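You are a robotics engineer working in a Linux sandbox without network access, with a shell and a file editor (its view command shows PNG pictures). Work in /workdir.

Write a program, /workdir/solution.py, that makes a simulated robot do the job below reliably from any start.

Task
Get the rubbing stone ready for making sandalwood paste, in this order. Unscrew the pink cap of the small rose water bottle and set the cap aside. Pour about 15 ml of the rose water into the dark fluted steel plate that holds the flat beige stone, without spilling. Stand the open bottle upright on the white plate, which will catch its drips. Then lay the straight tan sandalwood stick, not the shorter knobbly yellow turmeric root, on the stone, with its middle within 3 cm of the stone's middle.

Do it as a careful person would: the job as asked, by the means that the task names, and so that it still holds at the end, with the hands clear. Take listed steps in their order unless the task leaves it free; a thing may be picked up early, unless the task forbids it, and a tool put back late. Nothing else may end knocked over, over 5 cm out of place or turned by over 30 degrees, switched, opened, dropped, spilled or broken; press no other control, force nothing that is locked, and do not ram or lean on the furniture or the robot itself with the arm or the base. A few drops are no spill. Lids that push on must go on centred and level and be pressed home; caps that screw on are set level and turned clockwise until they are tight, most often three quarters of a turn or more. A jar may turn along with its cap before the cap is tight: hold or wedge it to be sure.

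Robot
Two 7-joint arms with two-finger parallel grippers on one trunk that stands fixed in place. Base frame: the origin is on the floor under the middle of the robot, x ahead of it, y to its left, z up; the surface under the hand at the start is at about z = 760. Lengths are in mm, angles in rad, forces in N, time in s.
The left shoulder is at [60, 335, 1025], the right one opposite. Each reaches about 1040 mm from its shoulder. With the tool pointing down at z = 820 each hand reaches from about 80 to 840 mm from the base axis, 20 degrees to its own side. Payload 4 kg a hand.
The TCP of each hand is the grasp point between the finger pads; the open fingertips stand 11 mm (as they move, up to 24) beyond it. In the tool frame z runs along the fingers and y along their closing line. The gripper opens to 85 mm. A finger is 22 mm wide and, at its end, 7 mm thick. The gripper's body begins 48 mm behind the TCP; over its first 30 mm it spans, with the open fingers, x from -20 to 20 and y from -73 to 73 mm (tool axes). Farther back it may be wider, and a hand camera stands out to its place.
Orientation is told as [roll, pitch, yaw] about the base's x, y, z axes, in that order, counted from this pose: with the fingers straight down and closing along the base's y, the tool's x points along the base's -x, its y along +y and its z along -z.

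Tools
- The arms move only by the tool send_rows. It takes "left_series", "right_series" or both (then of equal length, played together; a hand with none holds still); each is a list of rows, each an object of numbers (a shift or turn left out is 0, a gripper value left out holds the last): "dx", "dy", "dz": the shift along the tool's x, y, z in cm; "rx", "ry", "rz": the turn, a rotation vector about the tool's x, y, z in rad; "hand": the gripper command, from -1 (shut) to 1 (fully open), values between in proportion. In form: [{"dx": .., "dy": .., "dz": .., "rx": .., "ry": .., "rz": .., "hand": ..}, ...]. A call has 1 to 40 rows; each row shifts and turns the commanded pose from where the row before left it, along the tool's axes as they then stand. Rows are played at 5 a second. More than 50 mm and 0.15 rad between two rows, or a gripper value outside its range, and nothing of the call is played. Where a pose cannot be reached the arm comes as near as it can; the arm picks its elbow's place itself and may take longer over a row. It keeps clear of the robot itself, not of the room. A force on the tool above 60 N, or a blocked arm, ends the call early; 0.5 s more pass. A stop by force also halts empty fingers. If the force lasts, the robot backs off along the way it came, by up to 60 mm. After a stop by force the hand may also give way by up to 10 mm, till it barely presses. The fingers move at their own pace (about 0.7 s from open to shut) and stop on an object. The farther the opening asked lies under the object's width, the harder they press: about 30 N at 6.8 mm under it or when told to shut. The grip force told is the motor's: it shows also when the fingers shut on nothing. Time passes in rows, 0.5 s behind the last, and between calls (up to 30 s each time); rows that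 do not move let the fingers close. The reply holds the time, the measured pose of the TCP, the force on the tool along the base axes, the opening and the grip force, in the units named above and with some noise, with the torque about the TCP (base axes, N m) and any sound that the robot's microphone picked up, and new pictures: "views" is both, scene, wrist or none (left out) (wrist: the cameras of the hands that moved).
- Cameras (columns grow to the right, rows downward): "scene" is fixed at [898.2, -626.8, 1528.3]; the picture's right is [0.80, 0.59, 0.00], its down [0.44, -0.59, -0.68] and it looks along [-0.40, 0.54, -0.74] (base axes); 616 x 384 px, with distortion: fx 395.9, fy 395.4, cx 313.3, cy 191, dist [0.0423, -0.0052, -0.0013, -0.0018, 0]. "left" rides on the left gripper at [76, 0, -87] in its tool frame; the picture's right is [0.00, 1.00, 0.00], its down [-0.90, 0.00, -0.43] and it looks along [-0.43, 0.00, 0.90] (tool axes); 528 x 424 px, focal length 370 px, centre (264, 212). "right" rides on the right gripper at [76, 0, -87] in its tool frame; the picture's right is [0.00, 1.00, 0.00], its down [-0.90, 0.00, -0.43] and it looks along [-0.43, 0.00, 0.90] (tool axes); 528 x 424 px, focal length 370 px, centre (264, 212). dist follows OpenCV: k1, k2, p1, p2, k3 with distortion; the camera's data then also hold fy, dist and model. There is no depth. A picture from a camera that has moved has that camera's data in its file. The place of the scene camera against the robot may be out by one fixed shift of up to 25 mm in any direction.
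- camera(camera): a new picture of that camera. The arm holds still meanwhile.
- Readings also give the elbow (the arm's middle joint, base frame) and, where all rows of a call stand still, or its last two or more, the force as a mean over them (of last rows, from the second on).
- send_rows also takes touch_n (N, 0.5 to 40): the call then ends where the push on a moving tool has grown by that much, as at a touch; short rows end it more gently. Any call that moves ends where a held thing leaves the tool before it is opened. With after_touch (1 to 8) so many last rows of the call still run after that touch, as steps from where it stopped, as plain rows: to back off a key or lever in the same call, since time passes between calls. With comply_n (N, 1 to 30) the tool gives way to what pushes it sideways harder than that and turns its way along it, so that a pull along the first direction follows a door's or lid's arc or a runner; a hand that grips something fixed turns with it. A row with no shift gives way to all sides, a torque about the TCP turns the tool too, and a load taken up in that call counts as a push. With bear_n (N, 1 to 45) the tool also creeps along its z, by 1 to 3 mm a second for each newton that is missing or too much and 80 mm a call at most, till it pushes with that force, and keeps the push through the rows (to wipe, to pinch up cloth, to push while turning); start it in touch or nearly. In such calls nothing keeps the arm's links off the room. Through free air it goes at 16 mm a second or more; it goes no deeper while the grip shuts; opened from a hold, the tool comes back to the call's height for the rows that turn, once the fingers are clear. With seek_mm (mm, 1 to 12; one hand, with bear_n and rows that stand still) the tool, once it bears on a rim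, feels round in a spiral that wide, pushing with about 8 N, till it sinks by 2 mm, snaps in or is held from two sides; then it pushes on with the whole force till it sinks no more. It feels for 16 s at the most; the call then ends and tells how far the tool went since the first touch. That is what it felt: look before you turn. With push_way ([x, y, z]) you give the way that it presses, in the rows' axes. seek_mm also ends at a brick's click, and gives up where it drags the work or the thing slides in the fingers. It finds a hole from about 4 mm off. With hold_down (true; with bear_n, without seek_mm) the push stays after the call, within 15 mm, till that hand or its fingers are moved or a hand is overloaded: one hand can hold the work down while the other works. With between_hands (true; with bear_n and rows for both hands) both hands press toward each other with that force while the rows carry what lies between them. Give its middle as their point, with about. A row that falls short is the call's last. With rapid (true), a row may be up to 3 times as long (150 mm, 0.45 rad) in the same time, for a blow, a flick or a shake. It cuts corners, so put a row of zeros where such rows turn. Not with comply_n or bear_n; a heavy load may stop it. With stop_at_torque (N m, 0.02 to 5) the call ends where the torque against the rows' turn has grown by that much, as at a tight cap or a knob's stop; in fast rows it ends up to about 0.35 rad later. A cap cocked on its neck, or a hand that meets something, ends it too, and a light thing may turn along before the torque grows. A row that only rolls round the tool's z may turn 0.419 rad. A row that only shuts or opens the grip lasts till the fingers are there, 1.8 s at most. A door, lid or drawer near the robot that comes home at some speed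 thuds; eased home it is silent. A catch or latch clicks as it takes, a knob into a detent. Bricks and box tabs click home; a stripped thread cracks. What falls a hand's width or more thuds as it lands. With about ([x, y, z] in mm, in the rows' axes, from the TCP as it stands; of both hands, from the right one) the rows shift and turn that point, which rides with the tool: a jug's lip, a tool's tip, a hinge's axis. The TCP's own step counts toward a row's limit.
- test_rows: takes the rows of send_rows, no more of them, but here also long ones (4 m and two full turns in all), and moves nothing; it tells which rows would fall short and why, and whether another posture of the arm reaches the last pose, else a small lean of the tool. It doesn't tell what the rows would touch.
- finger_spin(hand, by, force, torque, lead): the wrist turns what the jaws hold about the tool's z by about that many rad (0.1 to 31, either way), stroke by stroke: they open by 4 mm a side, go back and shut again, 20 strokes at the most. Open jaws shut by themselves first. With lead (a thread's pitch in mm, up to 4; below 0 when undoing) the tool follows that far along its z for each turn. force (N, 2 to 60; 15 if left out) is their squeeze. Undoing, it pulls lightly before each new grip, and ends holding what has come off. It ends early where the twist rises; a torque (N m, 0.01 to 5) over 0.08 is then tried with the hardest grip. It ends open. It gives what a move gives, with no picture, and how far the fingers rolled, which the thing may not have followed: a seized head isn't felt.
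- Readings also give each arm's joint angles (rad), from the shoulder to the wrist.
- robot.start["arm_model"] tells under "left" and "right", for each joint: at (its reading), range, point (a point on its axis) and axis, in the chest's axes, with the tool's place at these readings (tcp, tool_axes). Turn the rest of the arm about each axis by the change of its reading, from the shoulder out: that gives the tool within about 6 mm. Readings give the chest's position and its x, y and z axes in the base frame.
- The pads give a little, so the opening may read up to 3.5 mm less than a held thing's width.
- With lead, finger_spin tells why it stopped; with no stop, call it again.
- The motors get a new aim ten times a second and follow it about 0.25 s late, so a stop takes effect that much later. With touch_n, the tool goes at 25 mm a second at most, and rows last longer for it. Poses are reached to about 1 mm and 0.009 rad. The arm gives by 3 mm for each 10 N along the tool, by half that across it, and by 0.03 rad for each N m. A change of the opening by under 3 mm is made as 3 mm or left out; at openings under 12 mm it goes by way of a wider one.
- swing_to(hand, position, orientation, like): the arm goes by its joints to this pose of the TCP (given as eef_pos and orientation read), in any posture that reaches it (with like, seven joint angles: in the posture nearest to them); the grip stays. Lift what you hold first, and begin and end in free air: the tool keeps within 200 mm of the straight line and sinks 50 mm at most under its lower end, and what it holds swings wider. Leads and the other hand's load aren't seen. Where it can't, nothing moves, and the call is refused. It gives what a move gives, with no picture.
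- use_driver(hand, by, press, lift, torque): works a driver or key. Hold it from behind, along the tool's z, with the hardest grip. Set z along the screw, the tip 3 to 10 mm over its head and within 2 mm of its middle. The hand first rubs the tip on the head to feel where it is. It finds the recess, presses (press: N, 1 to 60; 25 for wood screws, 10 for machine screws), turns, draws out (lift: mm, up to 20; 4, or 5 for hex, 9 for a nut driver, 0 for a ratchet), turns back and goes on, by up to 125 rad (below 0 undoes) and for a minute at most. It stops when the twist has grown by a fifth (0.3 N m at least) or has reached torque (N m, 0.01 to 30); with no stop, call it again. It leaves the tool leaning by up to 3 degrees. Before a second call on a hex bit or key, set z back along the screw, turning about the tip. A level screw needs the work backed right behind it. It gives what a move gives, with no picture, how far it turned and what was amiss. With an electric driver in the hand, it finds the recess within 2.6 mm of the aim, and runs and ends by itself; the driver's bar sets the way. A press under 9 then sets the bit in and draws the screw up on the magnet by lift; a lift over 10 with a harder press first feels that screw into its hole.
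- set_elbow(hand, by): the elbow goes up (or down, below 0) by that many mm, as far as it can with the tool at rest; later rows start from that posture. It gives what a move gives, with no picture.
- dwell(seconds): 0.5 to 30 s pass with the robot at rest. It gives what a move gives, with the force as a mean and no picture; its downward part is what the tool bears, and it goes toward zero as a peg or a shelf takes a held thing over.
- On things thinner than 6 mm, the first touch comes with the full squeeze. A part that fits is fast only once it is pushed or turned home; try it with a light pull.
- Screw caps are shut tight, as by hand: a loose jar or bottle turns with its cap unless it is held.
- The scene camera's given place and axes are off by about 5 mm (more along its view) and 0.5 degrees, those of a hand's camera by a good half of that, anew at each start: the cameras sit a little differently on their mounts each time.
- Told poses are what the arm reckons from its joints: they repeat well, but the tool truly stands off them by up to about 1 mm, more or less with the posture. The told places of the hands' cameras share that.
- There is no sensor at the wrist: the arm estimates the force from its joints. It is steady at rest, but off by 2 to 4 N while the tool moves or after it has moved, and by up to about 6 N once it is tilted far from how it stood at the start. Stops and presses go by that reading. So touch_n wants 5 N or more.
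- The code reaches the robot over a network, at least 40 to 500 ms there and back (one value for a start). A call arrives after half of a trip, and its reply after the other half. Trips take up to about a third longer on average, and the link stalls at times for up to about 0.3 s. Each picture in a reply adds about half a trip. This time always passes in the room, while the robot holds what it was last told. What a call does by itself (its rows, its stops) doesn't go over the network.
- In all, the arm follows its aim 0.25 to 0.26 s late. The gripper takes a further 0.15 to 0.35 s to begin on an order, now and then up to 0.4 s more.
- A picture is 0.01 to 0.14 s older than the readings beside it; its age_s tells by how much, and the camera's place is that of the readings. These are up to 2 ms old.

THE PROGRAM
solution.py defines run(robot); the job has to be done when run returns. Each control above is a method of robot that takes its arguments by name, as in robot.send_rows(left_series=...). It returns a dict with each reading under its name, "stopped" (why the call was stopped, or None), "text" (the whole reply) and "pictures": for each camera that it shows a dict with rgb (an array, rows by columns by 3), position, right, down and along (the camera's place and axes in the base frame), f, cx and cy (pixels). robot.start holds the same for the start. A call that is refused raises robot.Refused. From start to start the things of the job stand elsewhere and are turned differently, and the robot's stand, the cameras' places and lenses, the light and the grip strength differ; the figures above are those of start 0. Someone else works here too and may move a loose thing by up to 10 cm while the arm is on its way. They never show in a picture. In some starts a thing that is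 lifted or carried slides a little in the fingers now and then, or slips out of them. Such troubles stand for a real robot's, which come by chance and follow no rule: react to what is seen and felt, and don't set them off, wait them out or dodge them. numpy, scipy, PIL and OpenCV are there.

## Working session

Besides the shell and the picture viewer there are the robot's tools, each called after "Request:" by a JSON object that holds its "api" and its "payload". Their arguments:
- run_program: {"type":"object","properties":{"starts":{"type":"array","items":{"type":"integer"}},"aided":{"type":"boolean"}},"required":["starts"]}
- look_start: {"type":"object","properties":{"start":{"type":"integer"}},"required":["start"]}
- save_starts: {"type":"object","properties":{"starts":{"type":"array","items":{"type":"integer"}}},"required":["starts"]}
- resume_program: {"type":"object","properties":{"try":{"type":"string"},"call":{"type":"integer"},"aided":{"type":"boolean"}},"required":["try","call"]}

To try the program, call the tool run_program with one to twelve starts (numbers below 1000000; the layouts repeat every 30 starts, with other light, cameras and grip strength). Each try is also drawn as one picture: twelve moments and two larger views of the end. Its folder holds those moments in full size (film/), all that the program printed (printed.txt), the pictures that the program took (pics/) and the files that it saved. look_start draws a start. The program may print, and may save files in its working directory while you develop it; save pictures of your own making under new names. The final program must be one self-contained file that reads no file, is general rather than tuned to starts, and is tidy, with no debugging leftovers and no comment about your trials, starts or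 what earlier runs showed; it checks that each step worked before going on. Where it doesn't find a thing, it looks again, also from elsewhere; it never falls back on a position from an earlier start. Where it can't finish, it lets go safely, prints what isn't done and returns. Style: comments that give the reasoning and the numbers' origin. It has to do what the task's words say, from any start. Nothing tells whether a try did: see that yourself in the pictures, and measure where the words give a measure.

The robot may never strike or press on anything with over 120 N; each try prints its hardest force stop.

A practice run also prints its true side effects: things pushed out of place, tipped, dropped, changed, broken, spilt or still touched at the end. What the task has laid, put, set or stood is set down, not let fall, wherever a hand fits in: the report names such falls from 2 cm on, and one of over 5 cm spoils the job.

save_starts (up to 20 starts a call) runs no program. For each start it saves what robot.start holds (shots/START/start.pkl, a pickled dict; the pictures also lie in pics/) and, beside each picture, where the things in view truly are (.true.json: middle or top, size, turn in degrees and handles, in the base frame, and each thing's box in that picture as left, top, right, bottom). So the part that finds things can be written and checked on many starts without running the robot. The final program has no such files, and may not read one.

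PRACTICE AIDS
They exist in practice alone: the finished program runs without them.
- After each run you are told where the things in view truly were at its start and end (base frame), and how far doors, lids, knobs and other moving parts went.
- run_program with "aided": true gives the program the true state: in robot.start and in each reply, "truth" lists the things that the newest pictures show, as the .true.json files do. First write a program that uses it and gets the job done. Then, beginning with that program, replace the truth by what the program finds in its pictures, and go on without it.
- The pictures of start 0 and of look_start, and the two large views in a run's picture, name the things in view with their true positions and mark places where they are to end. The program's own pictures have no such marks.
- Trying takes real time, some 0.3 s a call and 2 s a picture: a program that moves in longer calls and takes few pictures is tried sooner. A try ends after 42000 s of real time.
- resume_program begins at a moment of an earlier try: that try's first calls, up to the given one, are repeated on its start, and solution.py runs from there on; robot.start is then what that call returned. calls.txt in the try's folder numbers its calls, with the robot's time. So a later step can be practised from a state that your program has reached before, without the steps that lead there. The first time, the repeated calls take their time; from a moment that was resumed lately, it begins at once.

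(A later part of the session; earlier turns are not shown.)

```bash
cd /workdir && mkdir -p dev view && python3 -c "
import json,pickle
import numpy as np, cv2
for s in range(20):
    d={}
    for c in ['scene','left','right']:
        for t in json.load(open(f'shots/{s}/pics/000_{c}.true.json'))['things']:
            d[(t['name'],tuple(t.get('centre',t.get('top'))))]=t
    st=pickle.load(open(f'shots/{s}/start.pkl','rb'))
    print('==',s,st['left_eef_pos'],st['right_eef_pos'],st['left_orientation'],st['right_orientation'],st['chest position'],st['pictures']['scene']['position'],st['pictures']['scene']['f'])
    for k,t in d.items():
        print('   ',k[0],k[1],t.get('size'),t.get('yaw'),t.get('foot_top_z'))
ims=[pickle.load(open(f'shots/{s}/start.pkl','rb'))['pictures']['scene']['rgb'] for s in range(20)]
for k in range(4):
    g=ims[k*6:k*6+6]
    while len(g)<6: g.append(np.zeros_like(g[0]))
    cv2.imwrite(f'view/sc{k}.png',np.vstack([np.hstack(g[i*2:i*2+2]) for i in range(3)])[:,:,::-1])
"
```

```text
== 0 [422.8, 179.8, 1066.3] [514.2, -175.2, 1042.2] [0.0, 0.0, -0.002] [0.0, 0.0, 0.0] [-0.1, -0.1, 1024.6] [ 898.2 -626.8 1528.3] 395.9
    rose water bottle (626.0, 113.0, 821.0) [42.0, 42.0, 123.0] -29.0 [760.0, 883.0]
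    fluted steel plate (775.0, 199.0, 771.0) [181.0, 181.0, 22.0] -90.0 [760.0, 782.0]
    side plate (523.0, -346.0, 770.0) [200.0, 197.0, 20.0] 84.0 [760.0, 780.0]
    sandalwood stick (845.0, 17.0, 768.0) [85.0, 19.0, 17.0] 0.0 [760.0, 777.0]
    rubbing stone (768.0, 191.0, 775.0) [80.0, 80.0] -90.0 None
    lid (626.0, 113.0, 878.0) [27.0, 27.0, 16.0] -29.0 [870.0, 886.0]
    face-pack spatula (745.0, -136.0, 764.0) [126.0, 23.0, 8.0] 7.0 [760.0, 768.0]
    small steel bowl (745.0, -55.0, 775.0) [80.0, 80.0, 31.0] -90.0 [760.0, 791.0]
    teaspoon (755.0, -185.0, 767.0) [140.0, 29.0, 14.0] -4.0 [760.0, 774.0]
    lid (800.0, -270.0, 800.0) [44.0, 44.0, 12.0] -90.0 [794.0, 806.0]
    little glass jar (800.0, -270.0, 781.0) [52.0, 52.0, 43.0] -90.0 [760.0, 803.0]
    right table drawer (577.0, -115.0, 645.0) None None None
    sponge (760.0, -430.0, 776.0) None None None
== 1 [453.0, 300.9, 1068.9] [452.0, -83.6, 1110.6] [0.0, -0.001, 0.0] [0.0, -0.002, 0.0] [-0.0, -0.0, 1024.8] [ 824.  -504.1 1584.6] 383.2
    rose water bottle (605.0, 175.0, 821.0) [42.0, 42.0, 123.0] 4.0 [760.0, 883.0]
    fluted steel plate (775.0, 149.0, 771.0) [181.0, 181.0, 22.0] -90.0 [760.0, 782.0]
    side plate (487.0, -248.0, 770.0) [200.0, 197.0, 20.0] 71.0 [760.0, 780.0]
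    sandalwood stick (676.0, 15.0, 768.0) [85.0, 19.0, 17.0] 0.0 [760.0, 777.0]
    rubbing stone (768.0, 141.0, 775.0) [80.0, 80.0] -90.0 None
    lid (605.0, 175.0, 878.0) [27.0, 27.0, 16.0] 4.0 [870.0, 886.0]
    almond (695.0, 364.0, 764.0) [25.0, 14.0, 8.0] -50.0 [758.0, 770.0]
    almond (730.0, 428.0, 768.0) [26.0, 13.0, 9.0] 105.0 [762.0, 774.0]
    almond (745.0, 411.0, 768.0) [23.0, 13.0, 8.0] -70.0 [762.0, 774.0]
    wide steel bowl (745.0, 425.0, 776.0) [100.0, 100.0, 32.0] -90.0 [760.0, 792.0]
    part-rubbed almond (760.0, 400.0, 768.0) [24.0, 12.0, 7.0] -91.0 [764.0, 772.0]
    almond (748.0, 441.0, 768.0) [24.0, 13.0, 8.0] 80.0 [762.0, 774.0]
    small steel bowl (745.0, -105.0, 775.0) [80.0, 80.0, 31.0] -90.0 [760.0, 791.0]
== 2 [420.6, 184.3, 1095.7] [398.2, -230.3, 1112.1] [0.002, 0.002, -0.003] [0.0, -0.002, 0.0] [0.0, 0.1, 1024.8] [1005.2  314.  1512. ] 374.2
    rose water bottle (497.0, -91.0, 821.0) [42.0, 42.0, 123.0] -155.0 [760.0, 883.0]
    fluted steel plate (725.0, 199.0, 771.0) [181.0, 181.0, 22.0] -90.0 [760.0, 782.0]
    side plate (435.0, -342.0, 770.0) [200.0, 197.0, 20.0] -99.0 [760.0, 780.0]
    sandalwood stick (656.0, 23.0, 768.0) [85.0, 19.0, 17.0] 0.0 [760.0, 777.0]
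    rubbing stone (718.0, 191.0, 775.0) [80.0, 80.0] -90.0 None
    lid (497.0, -91.0, 878.0) [27.0, 27.0, 16.0] -155.0 [870.0, 886.0]
    rubbing stone (725.0, 192.0, 769.0) [111.0, 122.0, 13.0] -90.0 [763.0, 775.0]
== 3 [500.9, 210.1, 1033.7] [441.0, -130.8, 1121.5] [0.0, 0.0, 0.0] [0.0, -0.002, -0.002] [0.1, -0.1, 1024.8] [ 758.7 -745.  1408.8] 385.8
    rose water bottle (494.0, -25.0, 821.0) [42.0, 42.0, 123.0] -76.0 [760.0, 883.0]
    fluted steel plate (775.0, 199.0, 771.0) [181.0, 181.0, 22.0] -90.0 [760.0, 782.0]
    side plate (500.0, -291.0, 770.0) [200.0, 197.0, 20.0] 114.0 [760.0, 780.0]
    sandalwood stick (866.0, 37.0, 768.0) [85.0, 19.0, 17.0] 0.0 [760.0, 777.0]
    rubbing stone (768.0, 191.0, 775.0) [80.0, 80.0] -90.0 None
    lid (494.0, -25.0, 878.0) [27.0, 27.0, 16.0] -76.0 [870.0, 886.0]
    rubbing stone (775.0, 192.0, 769.0) [111.0, 122.0, 13.0] -90.0 [763.0, 775.0]
    almond (695.0, 414.0, 764.0) [25.0, 14.0, 8.0] -50.0 [758.0, 770.0]
    almond (745.0, 461.0, 768.0) [23.0, 13.0, 8.0] -70.0 [762.0, 774.0]
    almond (730.0, 478.0, 768.0) [26.0, 13.0, 9.0] 105.0 [762.0, 774.0]
    wide steel bowl (745.0, 475.0, 776.0) [100.0, 100.0, 32.0] -90.0 [760.0, 792.0]
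    small steel bowl (745.0, -55.0, 775.0) [80.0, 80.0, 31.0] -90.0 [760.0, 791.0]
== 4 [469.3, 273.7, 1051.2] [503.3, -205.1, 1021.0] [-0.001, 0.0, 0.0] [0.0, 0.0, 0.0] [0.1, 0.1, 1024.8] [1020.5 -447.6 1583.7] 399.9
    rose water bottle (583.0, 72.0, 821.0) [42.0, 42.0, 123.0] -12.0 [760.0, 883.0]
    fluted steel plate (775.0, 199.0, 771.0) [181.0, 181.0, 22.0] -90.0 [760.0, 782.0]
    side plate (551.0, -345.0, 770.0) [200.0, 197.0, 20.0] 16.0 [760.0, 780.0]
    sandalwood stick (822.0, 19.0, 768.0) [85.0, 19.0, 17.0] 0.0 [760.0, 777.0]
    rubbing stone (768.0, 191.0, 775.0) [80.0, 80.0] -90.0 None
    lid (583.0, 72.0, 878.0) [27.0, 27.0, 16.0] -12.0 [870.0, 886.0]
    face-pack spatula (745.0, -136.0, 764.0) [126.0, 23.0, 8.0] 7.0 [760.0, 768.0]
    lid (800.0, -270.0, 800.0) [44.0, 44.0, 12.0] -90.0 [794.0, 806.0]
    teaspoon (755.0, -185.0, 767.0) [140.0, 29.0, 14.0] -4.0 [760.0, 774.0]
    small steel bowl (745.0, -55.0, 775.0) [80.0, 80.0, 31.0] -90.0 [760.0, 791.0]
    little glass jar (800.0, -270.0, 781.0) [52.0, 52.0, 43.0] -90.0 [760.0, 803.0]
    almond (695.0, 414.0, 764.0) [25.0, 14.0, 8.0] -50.0 [758.0, 770.0]
    sponge (760.0, -430.0, 776.0) None None None
    rubbing stone (775.0, 192.0, 769.0) [111.0, 122.0, 13.0] -90.0 [763.0, 775.0]
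    almond (730.0, 478.0, 768.0) [26.0, 13.0, 9.0] 105.0 [762.0, 774.0]
    almond (745.0, 461.0, 768.0) [23.0, 13.0, 8.0] -70.0 [762.0, 774.0]
== 5 [494.8, 224.7, 1030.7] [502.9, -206.0, 1037.5] [0.0, 0.0, 0.0] [0.0, -0.002, 0.0] [0.0, -0.1, 1025.0] [ 831.6  433.6 1490.2] 361.4
    rose water bottle (492.0, -63.0, 821.0) [42.0, 42.0, 123.0] 82.0 [760.0, 883.0]
    fluted steel plate (725.0, 149.0, 771.0) [181.0, 181.0, 22.0] -90.0 [760.0, 782.0]
    side plate (441.0, -333.0, 770.0) [200.0, 197.0, 20.0] 37.0 [760.0, 780.0]
    sandalwood stick (774.0, -32.0, 768.0) [85.0, 19.0, 17.0] 0.0 [760.0, 777.0]
    rubbing stone (718.0, 141.0, 775.0) [80.0, 80.0] -90.0 None
    lid (492.0, -63.0, 878.0) [27.0, 27.0, 16.0] 82.0 [870.0, 886.0]
    face-pack spatula (695.0, -186.0, 764.0) [126.0, 23.0, 8.0] 7.0 [760.0, 768.0]
    almond (645.0, 364.0, 764.0) [25.0, 14.0, 8.0] -50.0 [758.0, 770.0]
    small steel bowl (695.0, -105.0, 775.0) [80.0, 80.0, 31.0] -90.0 [760.0, 791.0]
    teaspoon (705.0, -235.0, 767.0) [140.0, 29.0, 14.0] -4.0 [760.0, 774.0]
    rubbing stone (725.0, 142.0, 769.0) [111.0, 122.0, 13.0] -90.0 [763.0, 775.0]
    lid (750.0, -320.0, 800.0) [44.0, 44.0, 12.0] -90.0 [794.0, 806.0]
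    little glass jar (750.0, -320.0, 781.0) [52.0, 52.0, 43.0] -90.0 [760.0, 803.0]
    almond (680.0, 428.0, 768.0) [26.0, 13.0, 9.0] 105.0 [762.0, 774.0]
    wide steel bowl (695.0, 425.0, 776.0) [100.0, 100.0, 32.0] -90.0 [760.0, 792.0]
    almond (698.0, 441.0, 768.0) [24.0, 13.0, 8.0] 80.0 [762.0, 774.0]
== 6 [390.9, 242.1, 1113.0] [443.7, -120.1, 1099.9] [0.0, 0.0, 0.0] [0.0, 0.0, 0.0] [-0.1, -0.1, 1024.8] [ 731.7 -999.4 1653.5] 514.4
    rose water bottle (495.0, 230.0, 821.0) [42.0, 42.0, 123.0] 87.0 [760.0, 883.0]
    fluted steel plate (725.0, 199.0, 771.0) [181.0, 181.0, 22.0] -90.0 [760.0, 782.0]
    side plate (409.0, -270.0, 770.0) [200.0, 197.0, 20.0] -90.0 [760.0, 780.0]
    sandalwood stick (653.0, 17.0, 768.0) [85.0, 19.0, 17.0] 0.0 [760.0, 777.0]
    rubbing stone (718.0, 191.0, 775.0) [80.0, 80.0] -90.0 None
    lid (495.0, 230.0, 878.0) [27.0, 27.0, 16.0] 87.0 [870.0, 886.0]
    face-pack spatula (695.0, -136.0, 764.0) [126.0, 23.0, 8.0] 7.0 [760.0, 768.0]
    small steel bowl (695.0, -55.0, 775.0) [80.0, 80.0, 31.0] -90.0 [760.0, 791.0]
    teaspoon (705.0, -185.0, 767.0) [140.0, 29.0, 14.0] -4.0 [760.0, 774.0]
== 7 [439.6, 132.8, 1092.3] [429.9, -163.3, 1091.1] [0.0, 0.0, -0.002] [0.0, 0.002, -0.002] [-0.2, 0.1, 1025.0] [ 791.1 -683.1 1455.9] 430.5
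    rose water bottle (436.0, -104.0, 821.0) [42.0, 42.0, 123.0] -79.0 [760.0, 883.0]
    fluted steel plate (725.0, 199.0, 771.0) [181.0, 181.0, 22.0] -90.0 [760.0, 782.0]
    side plate (401.0, -324.0, 770.0) [200.0, 197.0, 20.0] -90.0 [760.0, 780.0]
    sandalwood stick (642.0, 29.0, 768.0) [85.0, 19.0, 17.0] 0.0 [760.0, 777.0]
    rubbing stone (718.0, 191.0, 775.0) [80.0, 80.0] -90.0 None
    lid (436.0, -104.0, 878.0) [27.0, 27.0, 16.0] -79.0 [870.0, 886.0]
    face-pack spatula (695.0, -136.0, 764.0) [126.0, 23.0, 8.0] 7.0 [760.0, 768.0]
    small steel bowl (695.0, -55.0, 775.0) [80.0, 80.0, 31.0] -90.0 [760.0, 791.0]
    rubbing stone (725.0, 192.0, 769.0) [111.0, 122.0, 13.0] -90.0 [763.0, 775.0]
    teaspoon (705.0, -185.0, 767.0) [140.0, 29.0, 14.0] -4.0 [760.0, 774.0]
    lid (750.0, -270.0, 800.0) [44.0, 44.0, 12.0] -90.0 [794.0, 806.0]
== 8 [454.1, 297.6, 1027.3] [513.6, -176.9, 1026.6] [0.0, 0.0, 0.0] [0.0, 0.0, 0.0] [0.2, 0.1, 1024.8] [ 286.  -799.2 1356.3] 380.0
    rose water bottle (496.0, 107.0, 821.0) [42.0, 42.0, 123.0] 112.0 [760.0, 883.0]
    fluted steel plate (725.0, 199.0, 771.0) [181.0, 181.0, 22.0] -90.0 [760.0, 782.0]
    side plate (456.0, -344.0, 770.0) [200.0, 197.0, 20.0] -100.0 [760.0, 780.0]
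    sandalwood stick (747.0, 42.0, 768.0) [85.0, 19.0, 17.0] 0.0 [760.0, 777.0]
    rubbing stone (718.0, 191.0, 775.0) [80.0, 80.0] -90.0 None
    lid (496.0, 107.0, 878.0) [27.0, 27.0, 16.0] 112.0 [870.0, 886.0]
    face-pack spatula (695.0, -136.0, 764.0) [126.0, 23.0, 8.0] 7.0 [760.0, 768.0]
    small steel bowl (695.0, -55.0, 775.0) [80.0, 80.0, 31.0] -90.0 [760.0, 791.0]
    teaspoon (705.0, -185.0, 767.0) [140.0, 29.0, 14.0] -4.0 [760.0, 774.0]
    lid (750.0, -270.0, 800.0) [44.0, 44.0, 12.0] -90.0 [794.0, 806.0]
    almond (645.0, 414.0, 764.0) [25.0, 14.0, 8.0] -50.0 [758.0, 770.0]
    little glass jar (750.0, -270.0, 781.0) [52.0, 52.0, 43.0] -90.0 [760.0, 803.0]
    right table drawer (527.0, -115.0, 645.0) None None None
    rubbing stone (725.0, 192.0, 769.0) [111.0, 122.0, 13.0] -90.0 [763.0, 775.0]
    almond (695.0, 461.0, 768.0) [23.0, 13.0, 8.0] -70.0 [762.0, 774.0]
    wide steel bowl (695.0, 475.0, 776.0) [100.0, 100.0, 32.0] -90.0 [760.0, 792.0]
== 9 [461.4, 286.6, 1047.8] [432.1, -156.3, 1087.2] [0.0, 0.0, -0.002] [0.0, 0.0, 0.0] [0.1, -0.1, 1024.7] [ 516.6 -809.  1396.3] 366.1
    rose water bottle (649.0, 158.0, 821.0) [42.0, 42.0, 123.0] 103.0 [760.0, 883.0]
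    fluted steel plate (825.0, 149.0, 771.0) [181.0, 181.0, 22.0] -90.0 [760.0, 782.0]
    side plate (613.0, -367.0, 770.0) [200.0, 197.0, 20.0] -176.0 [760.0, 780.0]
    sandalwood stick (708.0, -37.0, 768.0) [85.0, 19.0, 17.0] 0.0 [760.0, 777.0]
    rubbing stone (818.0, 141.0, 775.0) [80.0, 80.0] -90.0 None
    lid (649.0, 158.0, 878.0) [27.0, 27.0, 16.0] 103.0 [870.0, 886.0]
    almond (745.0, 364.0, 764.0) [25.0, 14.0, 8.0] -50.0 [758.0, 770.0]
    almond (780.0, 428.0, 768.0) [26.0, 13.0, 9.0] 105.0 [762.0, 774.0]
== 10 [480.9, 253.0, 1081.0] [431.6, -158.6, 1057.1] [0.0, -0.002, 0.0] [0.0, 0.0, 0.0] [-0.1, 0.1, 1024.9] [ 981.8   18.8 1584. ] 348.5
    rose water bottle (399.0, 4.0, 821.0) [42.0, 42.0, 123.0] -145.0 [760.0, 883.0]
    fluted steel plate (725.0, 149.0, 771.0) [181.0, 181.0, 22.0] -90.0 [760.0, 782.0]
    side plate (465.0, -193.0, 770.0) [200.0, 197.0, 20.0] 127.0 [760.0, 780.0]
    sandalwood stick (715.0, 22.0, 768.0) [85.0, 19.0, 17.0] 0.0 [760.0, 777.0]
    rubbing stone (718.0, 141.0, 775.0) [80.0, 80.0] -90.0 None
    lid (399.0, 4.0, 878.0) [27.0, 27.0, 16.0] -145.0 [870.0, 886.0]
    almond (645.0, 364.0, 764.0) [25.0, 14.0, 8.0] -50.0 [758.0, 770.0]
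    small steel bowl (695.0, -105.0, 775.0) [80.0, 80.0, 31.0] -90.0 [760.0, 791.0]
    face-pack spatula (695.0, -186.0, 764.0) [126.0, 23.0, 8.0] 7.0 [760.0, 768.0]
    almond (680.0, 428.0, 768.0) [26.0, 13.0, 9.0] 105.0 [762.0, 774.0]
    rubbing stone (725.0, 142.0, 769.0) [111.0, 122.0, 13.0] -90.0 [763.0, 775.0]
    almond (695.0, 411.0, 768.0) [23.0, 13.0, 8.0] -70.0 [762.0, 774.0]
    wide steel bowl (695.0, 425.0, 776.0) [100.0, 100.0, 32.0] -90.0 [760.0, 792.0]
    part-rubbed almond (710.0, 400.0, 768.0) [24.0, 12.0, 7.0] -91.0 [764.0, 772.0]
    teaspoon (705.0, -235.0, 767.0) [140.0, 29.0, 14.0] -4.0 [760.0, 774.0]
    almond (698.0, 441.0, 768.0) [24.0, 13.0, 8.0] 80.0 [762.0, 774.0]
== 11 [461.3, 287.1, 1068.1] [523.9, -143.2, 1018.2] [0.0, -0.002, 0.0] [0.002, 0.0, 0.0] [0.1, 0.2, 1024.8] [ 803.6 -521.4 1461.3] 444.7
    rose water bottle (520.0, 72.0, 821.0) [42.0, 42.0, 123.0] -70.0 [760.0, 883.0]
    fluted steel plate (776.0, 249.0, 771.0) [181.0, 181.0, 22.0] -90.0 [760.0, 782.0]
    side plate (496.0, -107.0, 770.0) [200.0, 197.0, 20.0] 98.0 [760.0, 780.0]
    sandalwood stick (798.0, 88.0, 768.0) [85.0, 19.0, 17.0] 0.0 [760.0, 777.0]
    rubbing stone (768.0, 241.0, 775.0) [80.0, 80.0] -90.0 None
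    lid (520.0, 72.0, 878.0) [27.0, 27.0, 16.0] -70.0 [870.0, 886.0]
    face-pack spatula (745.0, -86.0, 764.0) [126.0, 23.0, 8.0] 7.0 [760.0, 768.0]
    teaspoon (755.0, -135.0, 767.0) [140.0, 29.0, 14.0] -4.0 [760.0, 774.0]
    lid (800.0, -220.0, 800.0) [44.0, 44.0, 12.0] -90.0 [794.0, 806.0]
    small steel bowl (745.0, -5.0, 775.0) [80.0, 80.0, 31.0] -90.0 [760.0, 791.0]
    little glass jar (800.0, -220.0, 781.0) [52.0, 52.0, 43.0] -90.0 [760.0, 803.0]
    sponge (760.0, -380.0, 776.0) None None None
    almond (695.0, 464.0, 764.0) [25.0, 14.0, 8.0] -50.0 [758.0, 770.0]
    rubbing stone (775.0, 242.0, 769.0) [111.0, 122.0, 13.0] -90.0 [763.0, 775.0]
== 12 [413.2, 200.5, 1109.9] [503.9, -205.1, 1016.4] [0.002, 0.0, 0.0] [0.002, -0.002, -0.002] [-0.2, 0.0, 1024.6] [ 885.5  897.3 1553.4] 514.4
    rose water bottle (492.0, 46.0, 821.0) [42.0, 42.0, 123.0] -29.0 [760.0, 883.0]
    fluted steel plate (725.0, 199.0, 771.0) [181.0, 181.0, 22.0] -90.0 [760.0, 782.0]
    side plate (456.0, -197.0, 770.0) [200.0, 197.0, 20.0] 159.0 [760.0, 780.0]
    sandalwood stick (618.0, 67.0, 768.0) [85.0, 19.0, 17.0] 0.0 [760.0, 777.0]
    rubbing stone (718.0, 191.0, 775.0) [80.0, 80.0] -90.0 None
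    lid (492.0, 46.0, 878.0) [27.0, 27.0, 16.0] -29.0 [870.0, 886.0]
    face-pack spatula (695.0, -136.0, 764.0) [126.0, 23.0, 8.0] 7.0 [760.0, 768.0]
    lid (750.0, -270.0, 800.0) [44.0, 44.0, 12.0] -90.0 [794.0, 806.0]
    teaspoon (705.0, -185.0, 767.0) [140.0, 29.0, 14.0] -4.0 [760.0, 774.0]
    small steel bowl (695.0, -55.0, 775.0) [80.0, 80.0, 31.0] -90.0 [760.0, 791.0]
    little glass jar (750.0, -270.0, 781.0) [52.0, 52.0, 43.0] -90.0 [760.0, 803.0]
    sponge (710.0, -430.0, 776.0) None None None
    steel tumbler (880.0, -230.0, 805.0) [74.0, 74.0, 90.0] -90.0 [760.0, 850.0]
== 13 [450.3, 303.0, 1054.4] [514.4, -175.8, 1043.6] [-0.002, 0.002, 0.001] [0.0, 0.0, 0.0] [0.1, -0.1, 1024.7] [ 816.5 -672.8 1498. ] 367.4
    rose water bottle (619.0, 217.0, 821.0) [42.0, 42.0, 123.0] -60.0 [760.0, 883.0]
    fluted steel plate (775.0, 199.0, 771.0) [181.0, 181.0, 22.0] -90.0 [760.0, 782.0]
    side plate (511.0, -320.0, 770.0) [200.0, 197.0, 20.0] 106.0 [760.0, 780.0]
    sandalwood stick (755.0, 27.0, 768.0) [85.0, 19.0, 17.0] 0.0 [760.0, 777.0]
    rubbing stone (768.0, 191.0, 775.0) [80.0, 80.0] -90.0 None
    lid (619.0, 217.0, 878.0) [27.0, 27.0, 16.0] -60.0 [870.0, 886.0]
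    face-pack spatula (745.0, -136.0, 764.0) [126.0, 23.0, 8.0] 7.0 [760.0, 768.0]
    small steel bowl (745.0, -55.0, 775.0) [80.0, 80.0, 31.0] -90.0 [760.0, 791.0]
    teaspoon (755.0, -185.0, 767.0) [140.0, 29.0, 14.0] -4.0 [760.0, 774.0]
    lid (800.0, -270.0, 800.0) [44.0, 44.0, 12.0] -90.0 [794.0, 806.0]
    almond (695.0, 414.0, 764.0) [25.0, 14.0, 8.0] -50.0 [758.0, 770.0]
    little glass jar (800.0, -270.0, 781.0) [52.0, 52.0, 43.0] -90.0 [760.0, 803.0]
    almond (730.0, 478.0, 768.0) [26.0, 13.0, 9.0] 105.0 [762.0, 774.0]
    almond (745.0, 461.0, 768.0) [23.0, 13.0, 8.0] -70.0 [762.0, 774.0]
    wide steel bowl (745.0, 475.0, 776.0) [100.0, 100.0, 32.0] -90.0 [760.0, 792.0]
    sponge (760.0, -430.0, 776.0) None None None
== 14 [481.2, 252.4, 1015.4] [490.7, -234.1, 1045.8] [0.0, 0.0, 0.0] [0.0, -0.002, 0.0] [0.0, 0.0, 1024.6] [1040.5 -507.1 1499.7] 462.7
    rose water bottle (574.0, 15.0, 821.0) [42.0, 42.0, 123.0] 62.0 [760.0, 883.0]
    fluted steel plate (775.0, 149.0, 771.0) [181.0, 181.0, 22.0] -90.0 [760.0, 782.0]
    side plate (464.0, -347.0, 770.0) [200.0, 197.0, 20.0] -10.0 [760.0, 780.0]
    sandalwood stick (661.0, 15.0, 768.0) [85.0, 19.0, 17.0] 0.0 [760.0, 777.0]
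    rubbing stone (768.0, 141.0, 775.0) [80.0, 80.0] -90.0 None
    lid (574.0, 15.0, 878.0) [27.0, 27.0, 16.0] 62.0 [870.0, 886.0]
    almond (695.0, 364.0, 764.0) [25.0, 14.0, 8.0] -50.0 [758.0, 770.0]
    face-pack spatula (745.0, -186.0, 764.0) [126.0, 23.0, 8.0] 7.0 [760.0, 768.0]
    almond (730.0, 428.0, 768.0) [26.0, 13.0, 9.0] 105.0 [762.0, 774.0]
    almond (745.0, 411.0, 768.0) [23.0, 13.0, 8.0] -70.0 [762.0, 774.0]
    small steel bowl (745.0, -105.0, 775.0) [80.0, 80.0, 31.0] -90.0 [760.0, 791.0]
    rubbing stone (775.0, 142.0, 769.0) [111.0, 122.0, 13.0] -90.0 [763.0, 775.0]
    wide steel bowl (745.0, 425.0, 776.0) [100.0, 100.0, 32.0] -90.0 [760.0, 792.0]
    teaspoon (755.0, -235.0, 767.0) [140.0, 29.0, 14.0] -4.0 [760.0, 774.0]
    part-rubbed almond (760.0, 400.0, 768.0) [24.0, 12.0, 7.0] -91.0 [764.0, 772.0]
    lid (800.0, -320.0, 800.0) [44.0, 44.0, 12.0] -90.0 [794.0, 806.0]
== 15 [482.3, 353.5, 1013.7] [372.5, -51.1, 1122.5] [-0.002, 0.002, 0.002] [-0.002, -0.002, -0.002] [0.0, -0.1, 1024.7] [1043.1 -239.4 1524.1] 468.2
    rose water bottle (420.0, 145.0, 821.0) [42.0, 42.0, 123.0] 83.0 [760.0, 883.0]
    fluted steel plate (776.0, 249.0, 771.0) [181.0, 181.0, 22.0] -90.0 [760.0, 782.0]
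    side plate (455.0, -126.0, 770.0) [200.0, 197.0, 20.0] 179.0 [760.0, 780.0]
    sandalwood stick (757.0, 103.0, 768.0) [85.0, 19.0, 17.0] 0.0 [760.0, 777.0]
    rubbing stone (768.0, 241.0, 775.0) [80.0, 80.0] -90.0 None
    lid (420.0, 145.0, 878.0) [27.0, 27.0, 16.0] 83.0 [870.0, 886.0]
    almond (695.0, 464.0, 764.0) [25.0, 14.0, 8.0] -50.0 [758.0, 770.0]
    almond (730.0, 528.0, 768.0) [26.0, 13.0, 9.0] 105.0 [762.0, 774.0]
    almond (745.0, 511.0, 768.0) [23.0, 13.0, 8.0] -70.0 [762.0, 774.0]
    rubbing stone (775.0, 242.0, 769.0) [111.0, 122.0, 13.0] -90.0 [763.0, 775.0]
    wide steel bowl (745.0, 525.0, 776.0) [100.0, 100.0, 32.0] -90.0 [760.0, 792.0]
    part-rubbed almond (760.0, 500.0, 768.0) [24.0, 12.0, 7.0] -91.0 [764.0, 772.0]
    almond (748.0, 541.0, 768.0) [24.0, 13.0, 8.0] 80.0 [762.0, 774.0]
    almond (765.0, 524.0, 768.0) [25.0, 14.0, 8.0] -85.0 [762.0, 773.0]
    almond (700.0, 611.0, 764.0) [25.0, 13.0, 8.0] 30.0 [758.0, 769.0]
== 16 [472.1, 268.8, 1022.4] [441.1, -130.0, 1082.0] [0.0, 0.0, 0.0] [0.0, -0.002, 0.002] [0.1, -0.0, 1024.8] [ 810.7 -501.3 1591.8] 392.0
    rose water bottle (589.0, 157.0, 821.0) [42.0, 42.0, 123.0] -115.0 [760.0, 883.0]
    fluted steel plate (725.0, 199.0, 771.0) [181.0, 181.0, 22.0] -90.0 [760.0, 782.0]
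    side plate (475.0, -283.0, 770.0) [200.0, 197.0, 20.0] 13.0 [760.0, 780.0]
    sandalwood stick (625.0, 69.0, 768.0) [85.0, 19.0, 17.0] 0.0 [760.0, 777.0]
    rubbing stone (718.0, 191.0, 775.0) [80.0, 80.0] -90.0 None
    lid (589.0, 157.0, 878.0) [27.0, 27.0, 16.0] -115.0 [870.0, 886.0]
    almond (645.0, 414.0, 764.0) [25.0, 14.0, 8.0] -50.0 [758.0, 770.0]
    rubbing stone (725.0, 192.0, 769.0) [111.0, 122.0, 13.0] -90.0 [763.0, 775.0]
    almond (680.0, 478.0, 768.0) [26.0, 13.0, 9.0] 105.0 [762.0, 774.0]
    wide steel bowl (695.0, 475.0, 776.0) [100.0, 100.0, 32.0] -90.0 [760.0, 792.0]
    face-pack spatula (695.0, -136.0, 764.0) [126.0, 23.0, 8.0] 7.0 [760.0, 768.0]
    small steel bowl (695.0, -55.0, 775.0) [80.0, 80.0, 31.0] -90.0 [760.0, 791.0]
    almond (715.0, 474.0, 768.0) [25.0, 14.0, 8.0] -85.0 [762.0, 773.0]
    almond (650.0, 561.0, 764.0) [25.0, 13.0, 8.0] 30.0 [758.0, 769.0]
    teaspoon (705.0, -185.0, 767.0) [140.0, 29.0, 14.0] -4.0 [760.0, 774.0]
    lid (750.0, -270.0, 800.0) [44.0, 44.0, 12.0] -90.0 [794.0, 806.0]
== 17 [430.2, 331.8, 1115.8] [440.3, -132.2, 1122.7] [0.0, -0.002, 0.0] [-0.002, 0.0, 0.0] [0.1, -0.3, 1024.7] [ 415.7 -605.4 1460.3] 422.7
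    rose water bottle (565.0, 202.0, 821.0) [42.0, 42.0, 123.0] -166.0 [760.0, 883.0]
    fluted steel plate (775.0, 199.0, 771.0) [181.0, 181.0, 22.0] -90.0 [760.0, 782.0]
    side plate (472.0, -145.0, 770.0) [200.0, 197.0, 20.0] -2.0 [760.0, 780.0]
    sandalwood stick (734.0, 35.0, 768.0) [85.0, 19.0, 17.0] 0.0 [760.0, 777.0]
    rubbing stone (768.0, 191.0, 775.0) [80.0, 80.0] -90.0 None
    lid (565.0, 202.0, 878.0) [27.0, 27.0, 16.0] -166.0 [870.0, 886.0]
    almond (695.0, 414.0, 764.0) [25.0, 14.0, 8.0] -50.0 [758.0, 770.0]
== 18 [528.0, 330.7, 1025.3] [451.4, -87.6, 1059.7] [0.0, 0.0, 0.0] [0.002, 0.0, 0.0] [0.2, 0.3, 1024.9] [ 902.8 -478.  1584.4] 391.5
    rose water bottle (438.0, 197.0, 821.0) [42.0, 42.0, 123.0] -31.0 [760.0, 883.0]
    fluted steel plate (775.0, 199.0, 771.0) [181.0, 181.0, 22.0] -90.0 [760.0, 782.0]
    side plate (545.0, -202.0, 770.0) [200.0, 197.0, 20.0] -76.0 [760.0, 780.0]
    sandalwood stick (925.0, 80.0, 768.0) [85.0, 19.0, 17.0] 0.0 [760.0, 777.0]
    rubbing stone (768.0, 191.0, 775.0) [80.0, 80.0] -90.0 None
    lid (438.0, 197.0, 878.0) [27.0, 27.0, 16.0] -31.0 [870.0, 886.0]
    almond (695.0, 414.0, 764.0) [25.0, 14.0, 8.0] -50.0 [758.0, 770.0]
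    almond (730.0, 478.0, 768.0) [26.0, 13.0, 9.0] 105.0 [762.0, 774.0]
    almond (745.0, 461.0, 768.0) [23.0, 13.0, 8.0] -70.0 [762.0, 774.0]
    wide steel bowl (745.0, 475.0, 776.0) [100.0, 100.0, 32.0] -90.0 [760.0, 792.0]
    part-rubbed almond (760.0, 450.0, 768.0) [24.0, 12.0, 7.0] -91.0 [764.0, 772.0]
    almond (765.0, 474.0, 768.0) [25.0, 14.0, 8.0] -85.0 [762.0, 773.0]
    rubbing stone (775.0, 192.0, 769.0) [111.0, 122.0, 13.0] -90.0 [763.0, 775.0]
    almond (700.0, 561.0, 764.0) [25.0, 13.0, 8.0] 30.0 [758.0, 769.0]
    small steel bowl (745.0, -55.0, 775.0) [80.0, 80.0, 31.0] -90.0 [760.0, 791.0]
    face-pack spatula (745.0, -136.0, 764.0) [126.0, 23.0, 8.0] 7.0 [760.0, 768.0]
== 19 [484.0, 246.8, 1050.2] [452.7, -79.3, 1042.9] [0.0, 0.0, 0.0] [-0.002, -0.002, -0.002] [0.1, -0.0, 1024.7] [ 709.3 -669.  1374.3] 489.3
    rose water bottle (495.0, 192.0, 821.0) [42.0, 42.0, 123.0] 20.0 [760.0, 883.0]
    fluted steel plate (775.0, 149.0, 771.0) [181.0, 181.0, 22.0] -90.0 [760.0, 782.0]
    side plate (551.0, -67.0, 770.0) [200.0, 197.0, 20.0] -93.0 [760.0, 780.0]
    sandalwood stick (930.0, -20.0, 768.0) [85.0, 19.0, 17.0] 0.0 [760.0, 777.0]
    rubbing stone (768.0, 141.0, 775.0) [80.0, 80.0] -90.0 None
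    lid (495.0, 192.0, 878.0) [27.0, 27.0, 16.0] 20.0 [870.0, 886.0]
    almond (695.0, 364.0, 764.0) [25.0, 14.0, 8.0] -50.0 [758.0, 770.0]
    small steel bowl (745.0, -105.0, 775.0) [80.0, 80.0, 31.0] -90.0 [760.0, 791.0]
    face-pack spatula (745.0, -186.0, 764.0) [126.0, 23.0, 8.0] 7.0 [760.0, 768.0]
    rubbing stone (775.0, 142.0, 769.0) [111.0, 122.0, 13.0] -90.0 [763.0, 775.0]
    almond (745.0, 411.0, 768.0) [23.0, 13.0, 8.0] -70.0 [762.0, 774.0]
    wide steel bowl (745.0, 425.0, 776.0) [100.0, 100.0, 32.0] -90.0 [760.0, 792.0]
    part-rubbed almond (760.0, 400.0, 768.0) [24.0, 12.0, 7.0] -91.0 [764.0, 772.0]
    almond (748.0, 441.0, 768.0) [24.0, 13.0, 8.0] 80.0 [762.0, 774.0]
    almond (765.0, 424.0, 768.0) [25.0, 14.0, 8.0] -85.0 [762.0, 773.0]
    almond (700.0, 511.0, 764.0) [25.0, 13.0, 8.0] 30.0 [758.0, 769.0]
```

View /workdir/view/sc0.png

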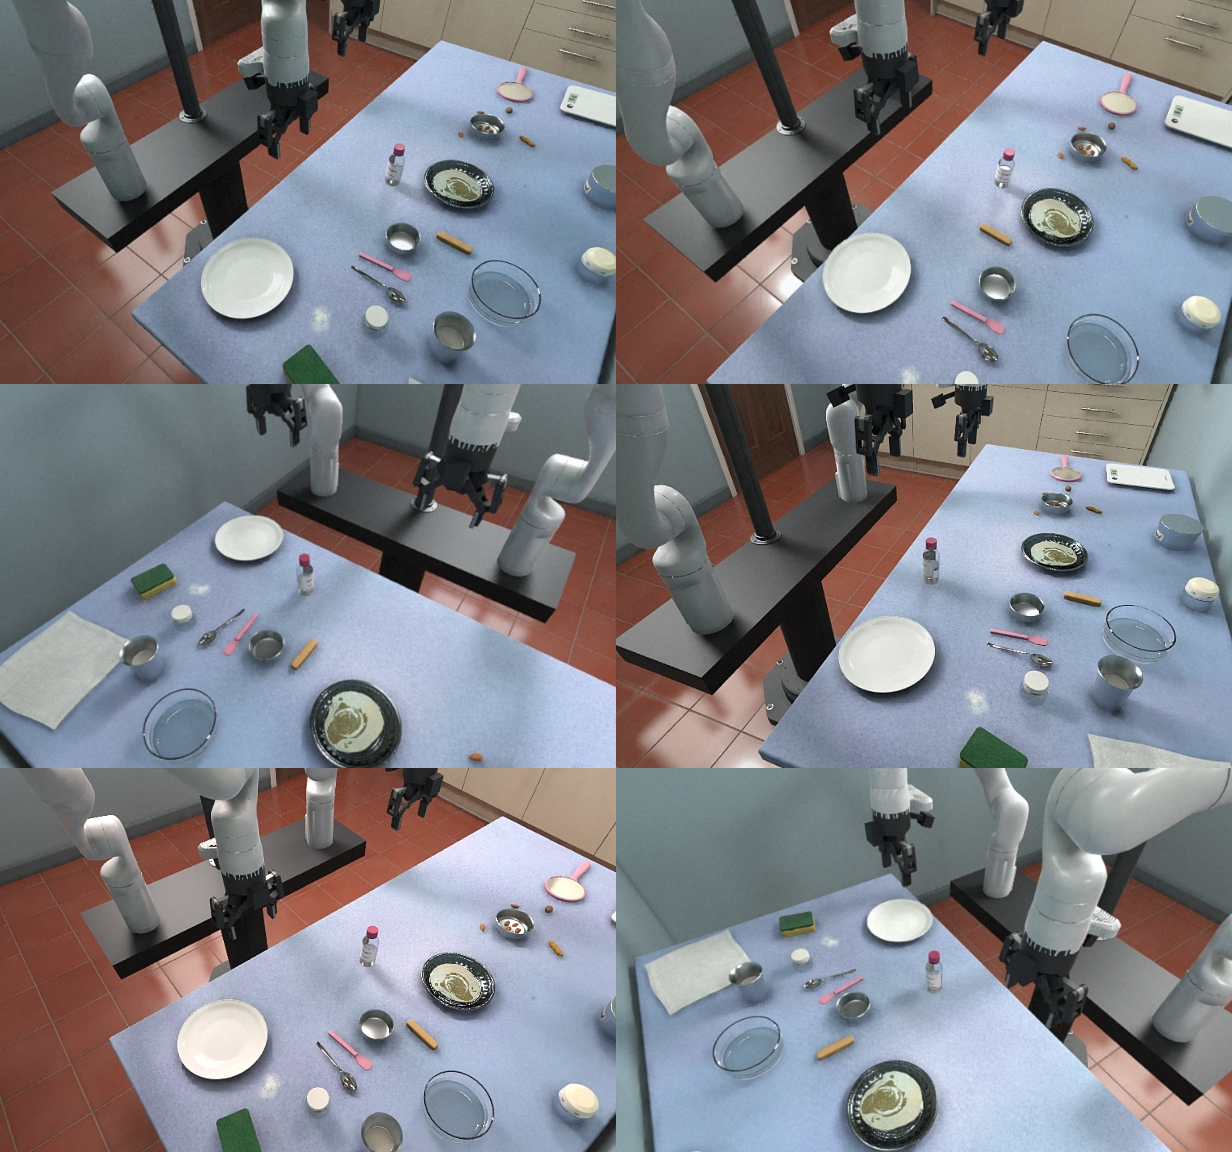

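View /workdir/view/sc1.png

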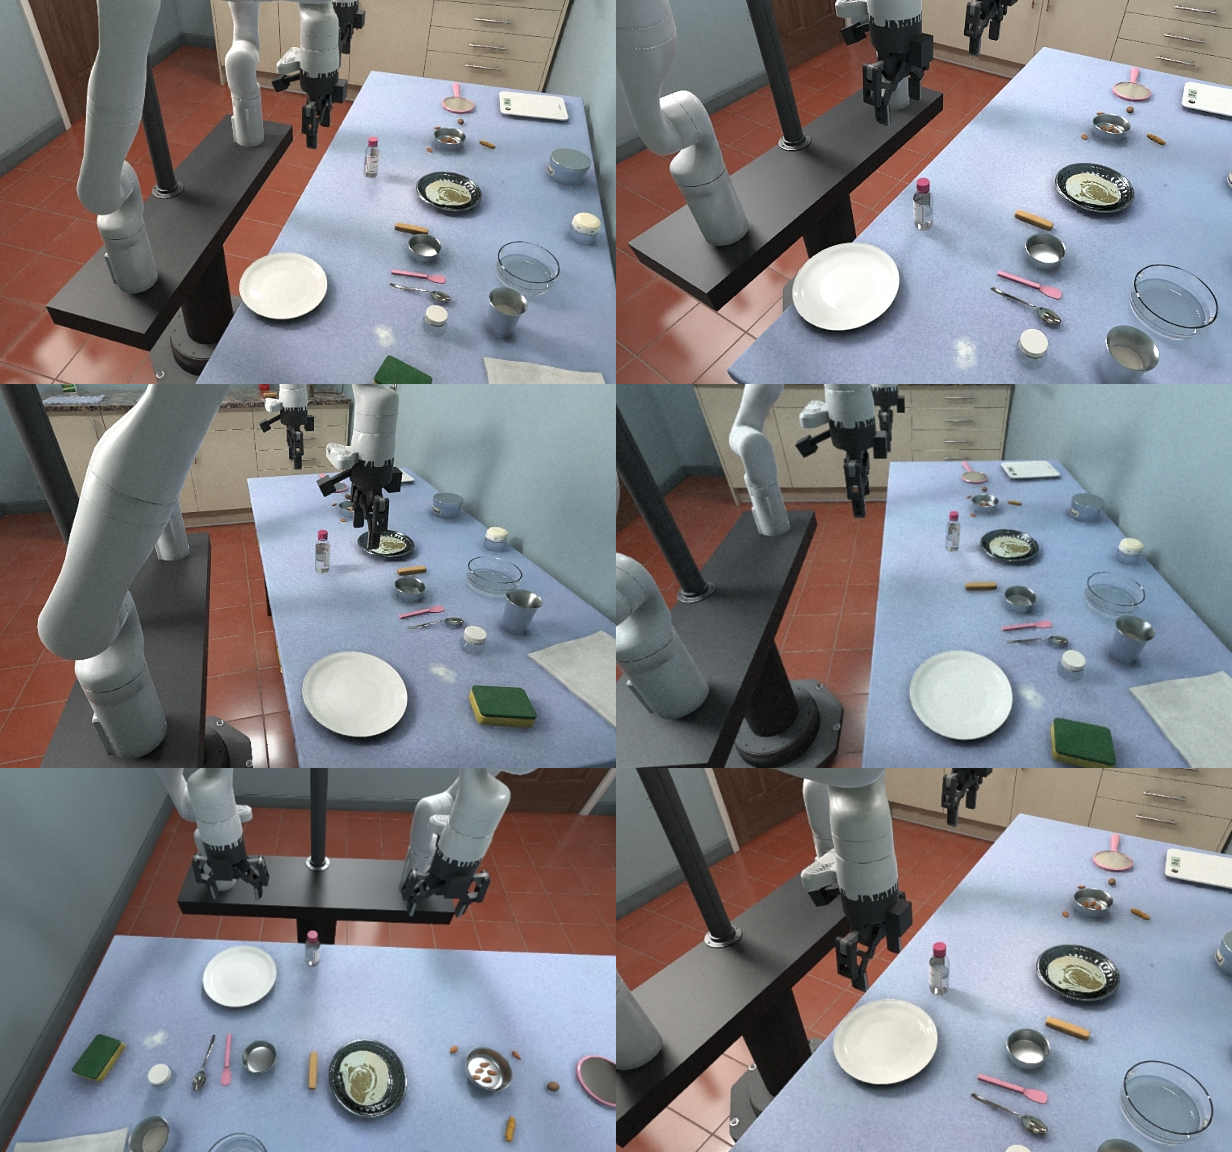

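```bash
cd /workdir && cat > dev/kin.py <<'EOF'
import numpy as np, pickle
from scipy.spatial.transform import Rotation as Rot
R0=np.diag([-1.,1,-1])
def unit(v): v=np.asarray(v,float); return v/np.linalg.norm(v)
def rot(axis,a): return Rot.from_rotvec(unit(axis)*a).as_matrix()
def side_R(az,dip):
    z=np.array([np.cos(az)*np.cos(dip),np.sin(az)*np.cos(dip),-np.sin(dip)])
    x=np.array([np.cos(az)*np.sin(dip),np.sin(az)*np.sin(dip),np.cos(dip)])
    return np.column_stack([x,np.cross(z,x),z])
def down_R(yaw): return rot([0,0,1],yaw)@R0
class Model:
    def __init__(s,start,hand):
        m=start['arm_model'][hand]; c=np.array(start['chest position']); A=np.array(start['chest axes']).T
        s.at=np.array(m['at']); s.rng=np.array(m['range']); s.pt=np.array(m['point'])@A.T+c; s.ax=np.array(m['axis'])@A.T
        s.ax/=np.linalg.norm(s.ax,axis=1)[:,None]
        s.tcp=A@np.array(m['tcp'])+c; s.R=Rot.from_matrix(A@np.array(m['tool_axes']).T).as_matrix()
    def fk(s,q):
        R=np.eye(3); t=np.zeros(3); pts=[];axs=[]
        Rs=Rot.from_rotvec(s.ax*(np.asarray(q)-s.at)[:,None]).as_matrix()
        for i in range(7):
            pts.append(R@s.pt[i]+t); axs.append(R@s.ax[i])
            t=t+R@(s.pt[i]-Rs[i]@s.pt[i]); R=R@Rs[i]
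        return R@s.tcp+t,R@s.R,np.array(pts),np.array(axs)
    def ik(s,p,R,q,n=60,margin=0.05,ref=None):
        q=np.array(q,float)
        for i in range(n):
            pp,RR,pts,axs=s.fk(q)
            e=np.r_[(p-pp)/300,Rot.from_matrix(R@RR.T).as_rotvec()]
            if np.linalg.norm(e)<1e-3 and (ref is None or i>20): break
            J=np.vstack([np.cross(axs,pp-pts).T/300,axs.T])
            Ji=J.T@np.linalg.inv(J@J.T+1e-3*np.eye(6))
            d=Ji@e
            if ref is not None and i<20: d+=(np.eye(7)-Ji@J)@(ref-q)*0.3
            d*=min(1,0.4/np.abs(d).max())
            q=np.clip(q+d,s.rng[:,0]+margin,s.rng[:,1]-margin)
        return q,np.linalg.norm(e)
EOF
cat > dev/t1.py <<'EOF'
import sys; sys.path.insert(0,'dev')
from kin import *
np.set_printoptions(precision=2,suppress=True,linewidth=160)
st=pickle.load(open('shots/0/start.pkl','rb'))
M=Model(st,'left'); MR=Model(st,'right')
rng=np.random.default_rng(0)
def sols(M,p,R,n=40):
    out=[]
    for k in range(n):
        q,e=M.ik(np.array(p,float),R,rng.uniform(M.rng[:,0],M.rng[:,1])*0.8)
        if e<2e-3:
            el=M.fk(q)[2][3]
            out.append((el[2],q,el))
    out.sort(key=lambda a:-a[0]); return out
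for p in [(626,113,810),(399,4,810),(438,197,810)]:
  for az in [-90,-60,-30]:
    print(p,az)
    for o in sols(M,p,side_R(np.radians(az),np.radians(15)))[:4]: print('   ',o[1],o[2])
EOF
python3 dev/t1.py
```

```text
(626, 113, 810) -90
    [ 2.87 -1.27  2.98  1.31  1.99 -1.35 -0.6 ] [ 451.23  420.55 1151.41]
    [ 0.02  1.27  0.32  1.32 -1.53  1.64  2.6 ] [ 463.03  326.95 1145.34]
    [ 0.02  1.28  0.32  1.32 -1.53  1.65  2.6 ] [ 463.1   326.01 1145.1 ]
    [-0.31  1.29 -0.31  1.3  -1.06  1.23  2.48] [ 443.07  458.41 1141.93]
(626, 113, 810) -60
    [-0.13  1.14 -0.04  1.89  1.19 -1.23 -0.1 ] [ 437.5   385.68 1201.8 ]
    [-0.47  1.24 -0.52  1.87  1.32 -0.81  0.06] [ 412.2   513.53 1163.43]
    [-0.47  1.25 -0.53  1.87  1.32 -0.81  0.06] [ 411.68  515.37 1162.28]
    [ 0.36  1.27  0.67  1.91 -2.23  1.79  2.73] [ 439.12  194.7  1147.25]
(626, 113, 810) -30
    [ 0.15  1.15 -0.07  2.21 -2.83  1.5  -3.  ] [ 440.58  275.82 1195.63]
    [ 0.35  1.15  0.17  2.22  0.27 -1.57 -0.09] [ 423.84  203.11 1193.63]
    [ 0.02  1.18 -0.23  2.21  0.33 -1.45  0.29] [ 447.98  325.67 1187.31]
    [ 3.   -1.21  2.79  2.23  0.4  -1.41  0.42] [ 451.81  365.99 1174.71]
(399, 4, 810) -90
    [ 0.07  1.14 -0.01  2.14  1.46 -1.31  0.14] [ 440.95  308.22 1201.88]
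    [ 0.13  1.14  0.07  2.14  1.45 -1.38  0.13] [ 439.26  286.82 1201.59]
    [ 0.17  1.14  0.13  2.14  1.43 -1.44  0.12] [ 437.41  269.03 1200.33]
    [ 3.   -1.16  2.96  2.14  1.57 -1.14  0.16] [ 443.45  364.55 1195.25]
(399, 4, 810) -60
(399, 4, 810) -30
(438, 197, 810) -90
    [-0.42  1.13 -0.01  1.91  2.01 -1.35 -0.1 ] [ 405.68  490.41 1202.81]
    [-0.2   1.15  0.3   1.91  1.88 -1.6   0.  ] [ 436.4   412.8  1193.33]
    [-0.01  1.23  0.58  1.92  1.78 -1.85  0.07] [ 457.36  340.24 1162.58]
    [-0.8   1.26 -0.56  1.89  2.38 -0.93 -0.42] [ 332.09  621.78 1158.08]
(438, 197, 810) -60
    [-0.53  1.21 -0.03  2.37  1.45 -1.31  0.45] [ 395.43  534.37 1175.24]
    [ 2.66 -1.2  -3.    2.37 -1.62  1.45 -2.71] [ 416.64  496.33 1174.49]
    [ 2.67 -1.21 -2.99  2.37  1.52 -1.47  0.43] [ 419.48  490.73 1173.83]
    [-0.7   1.23 -0.22  2.36  1.45 -1.1   0.48] [ 360.47  588.18 1166.14]
(438, 197, 810) -30
```

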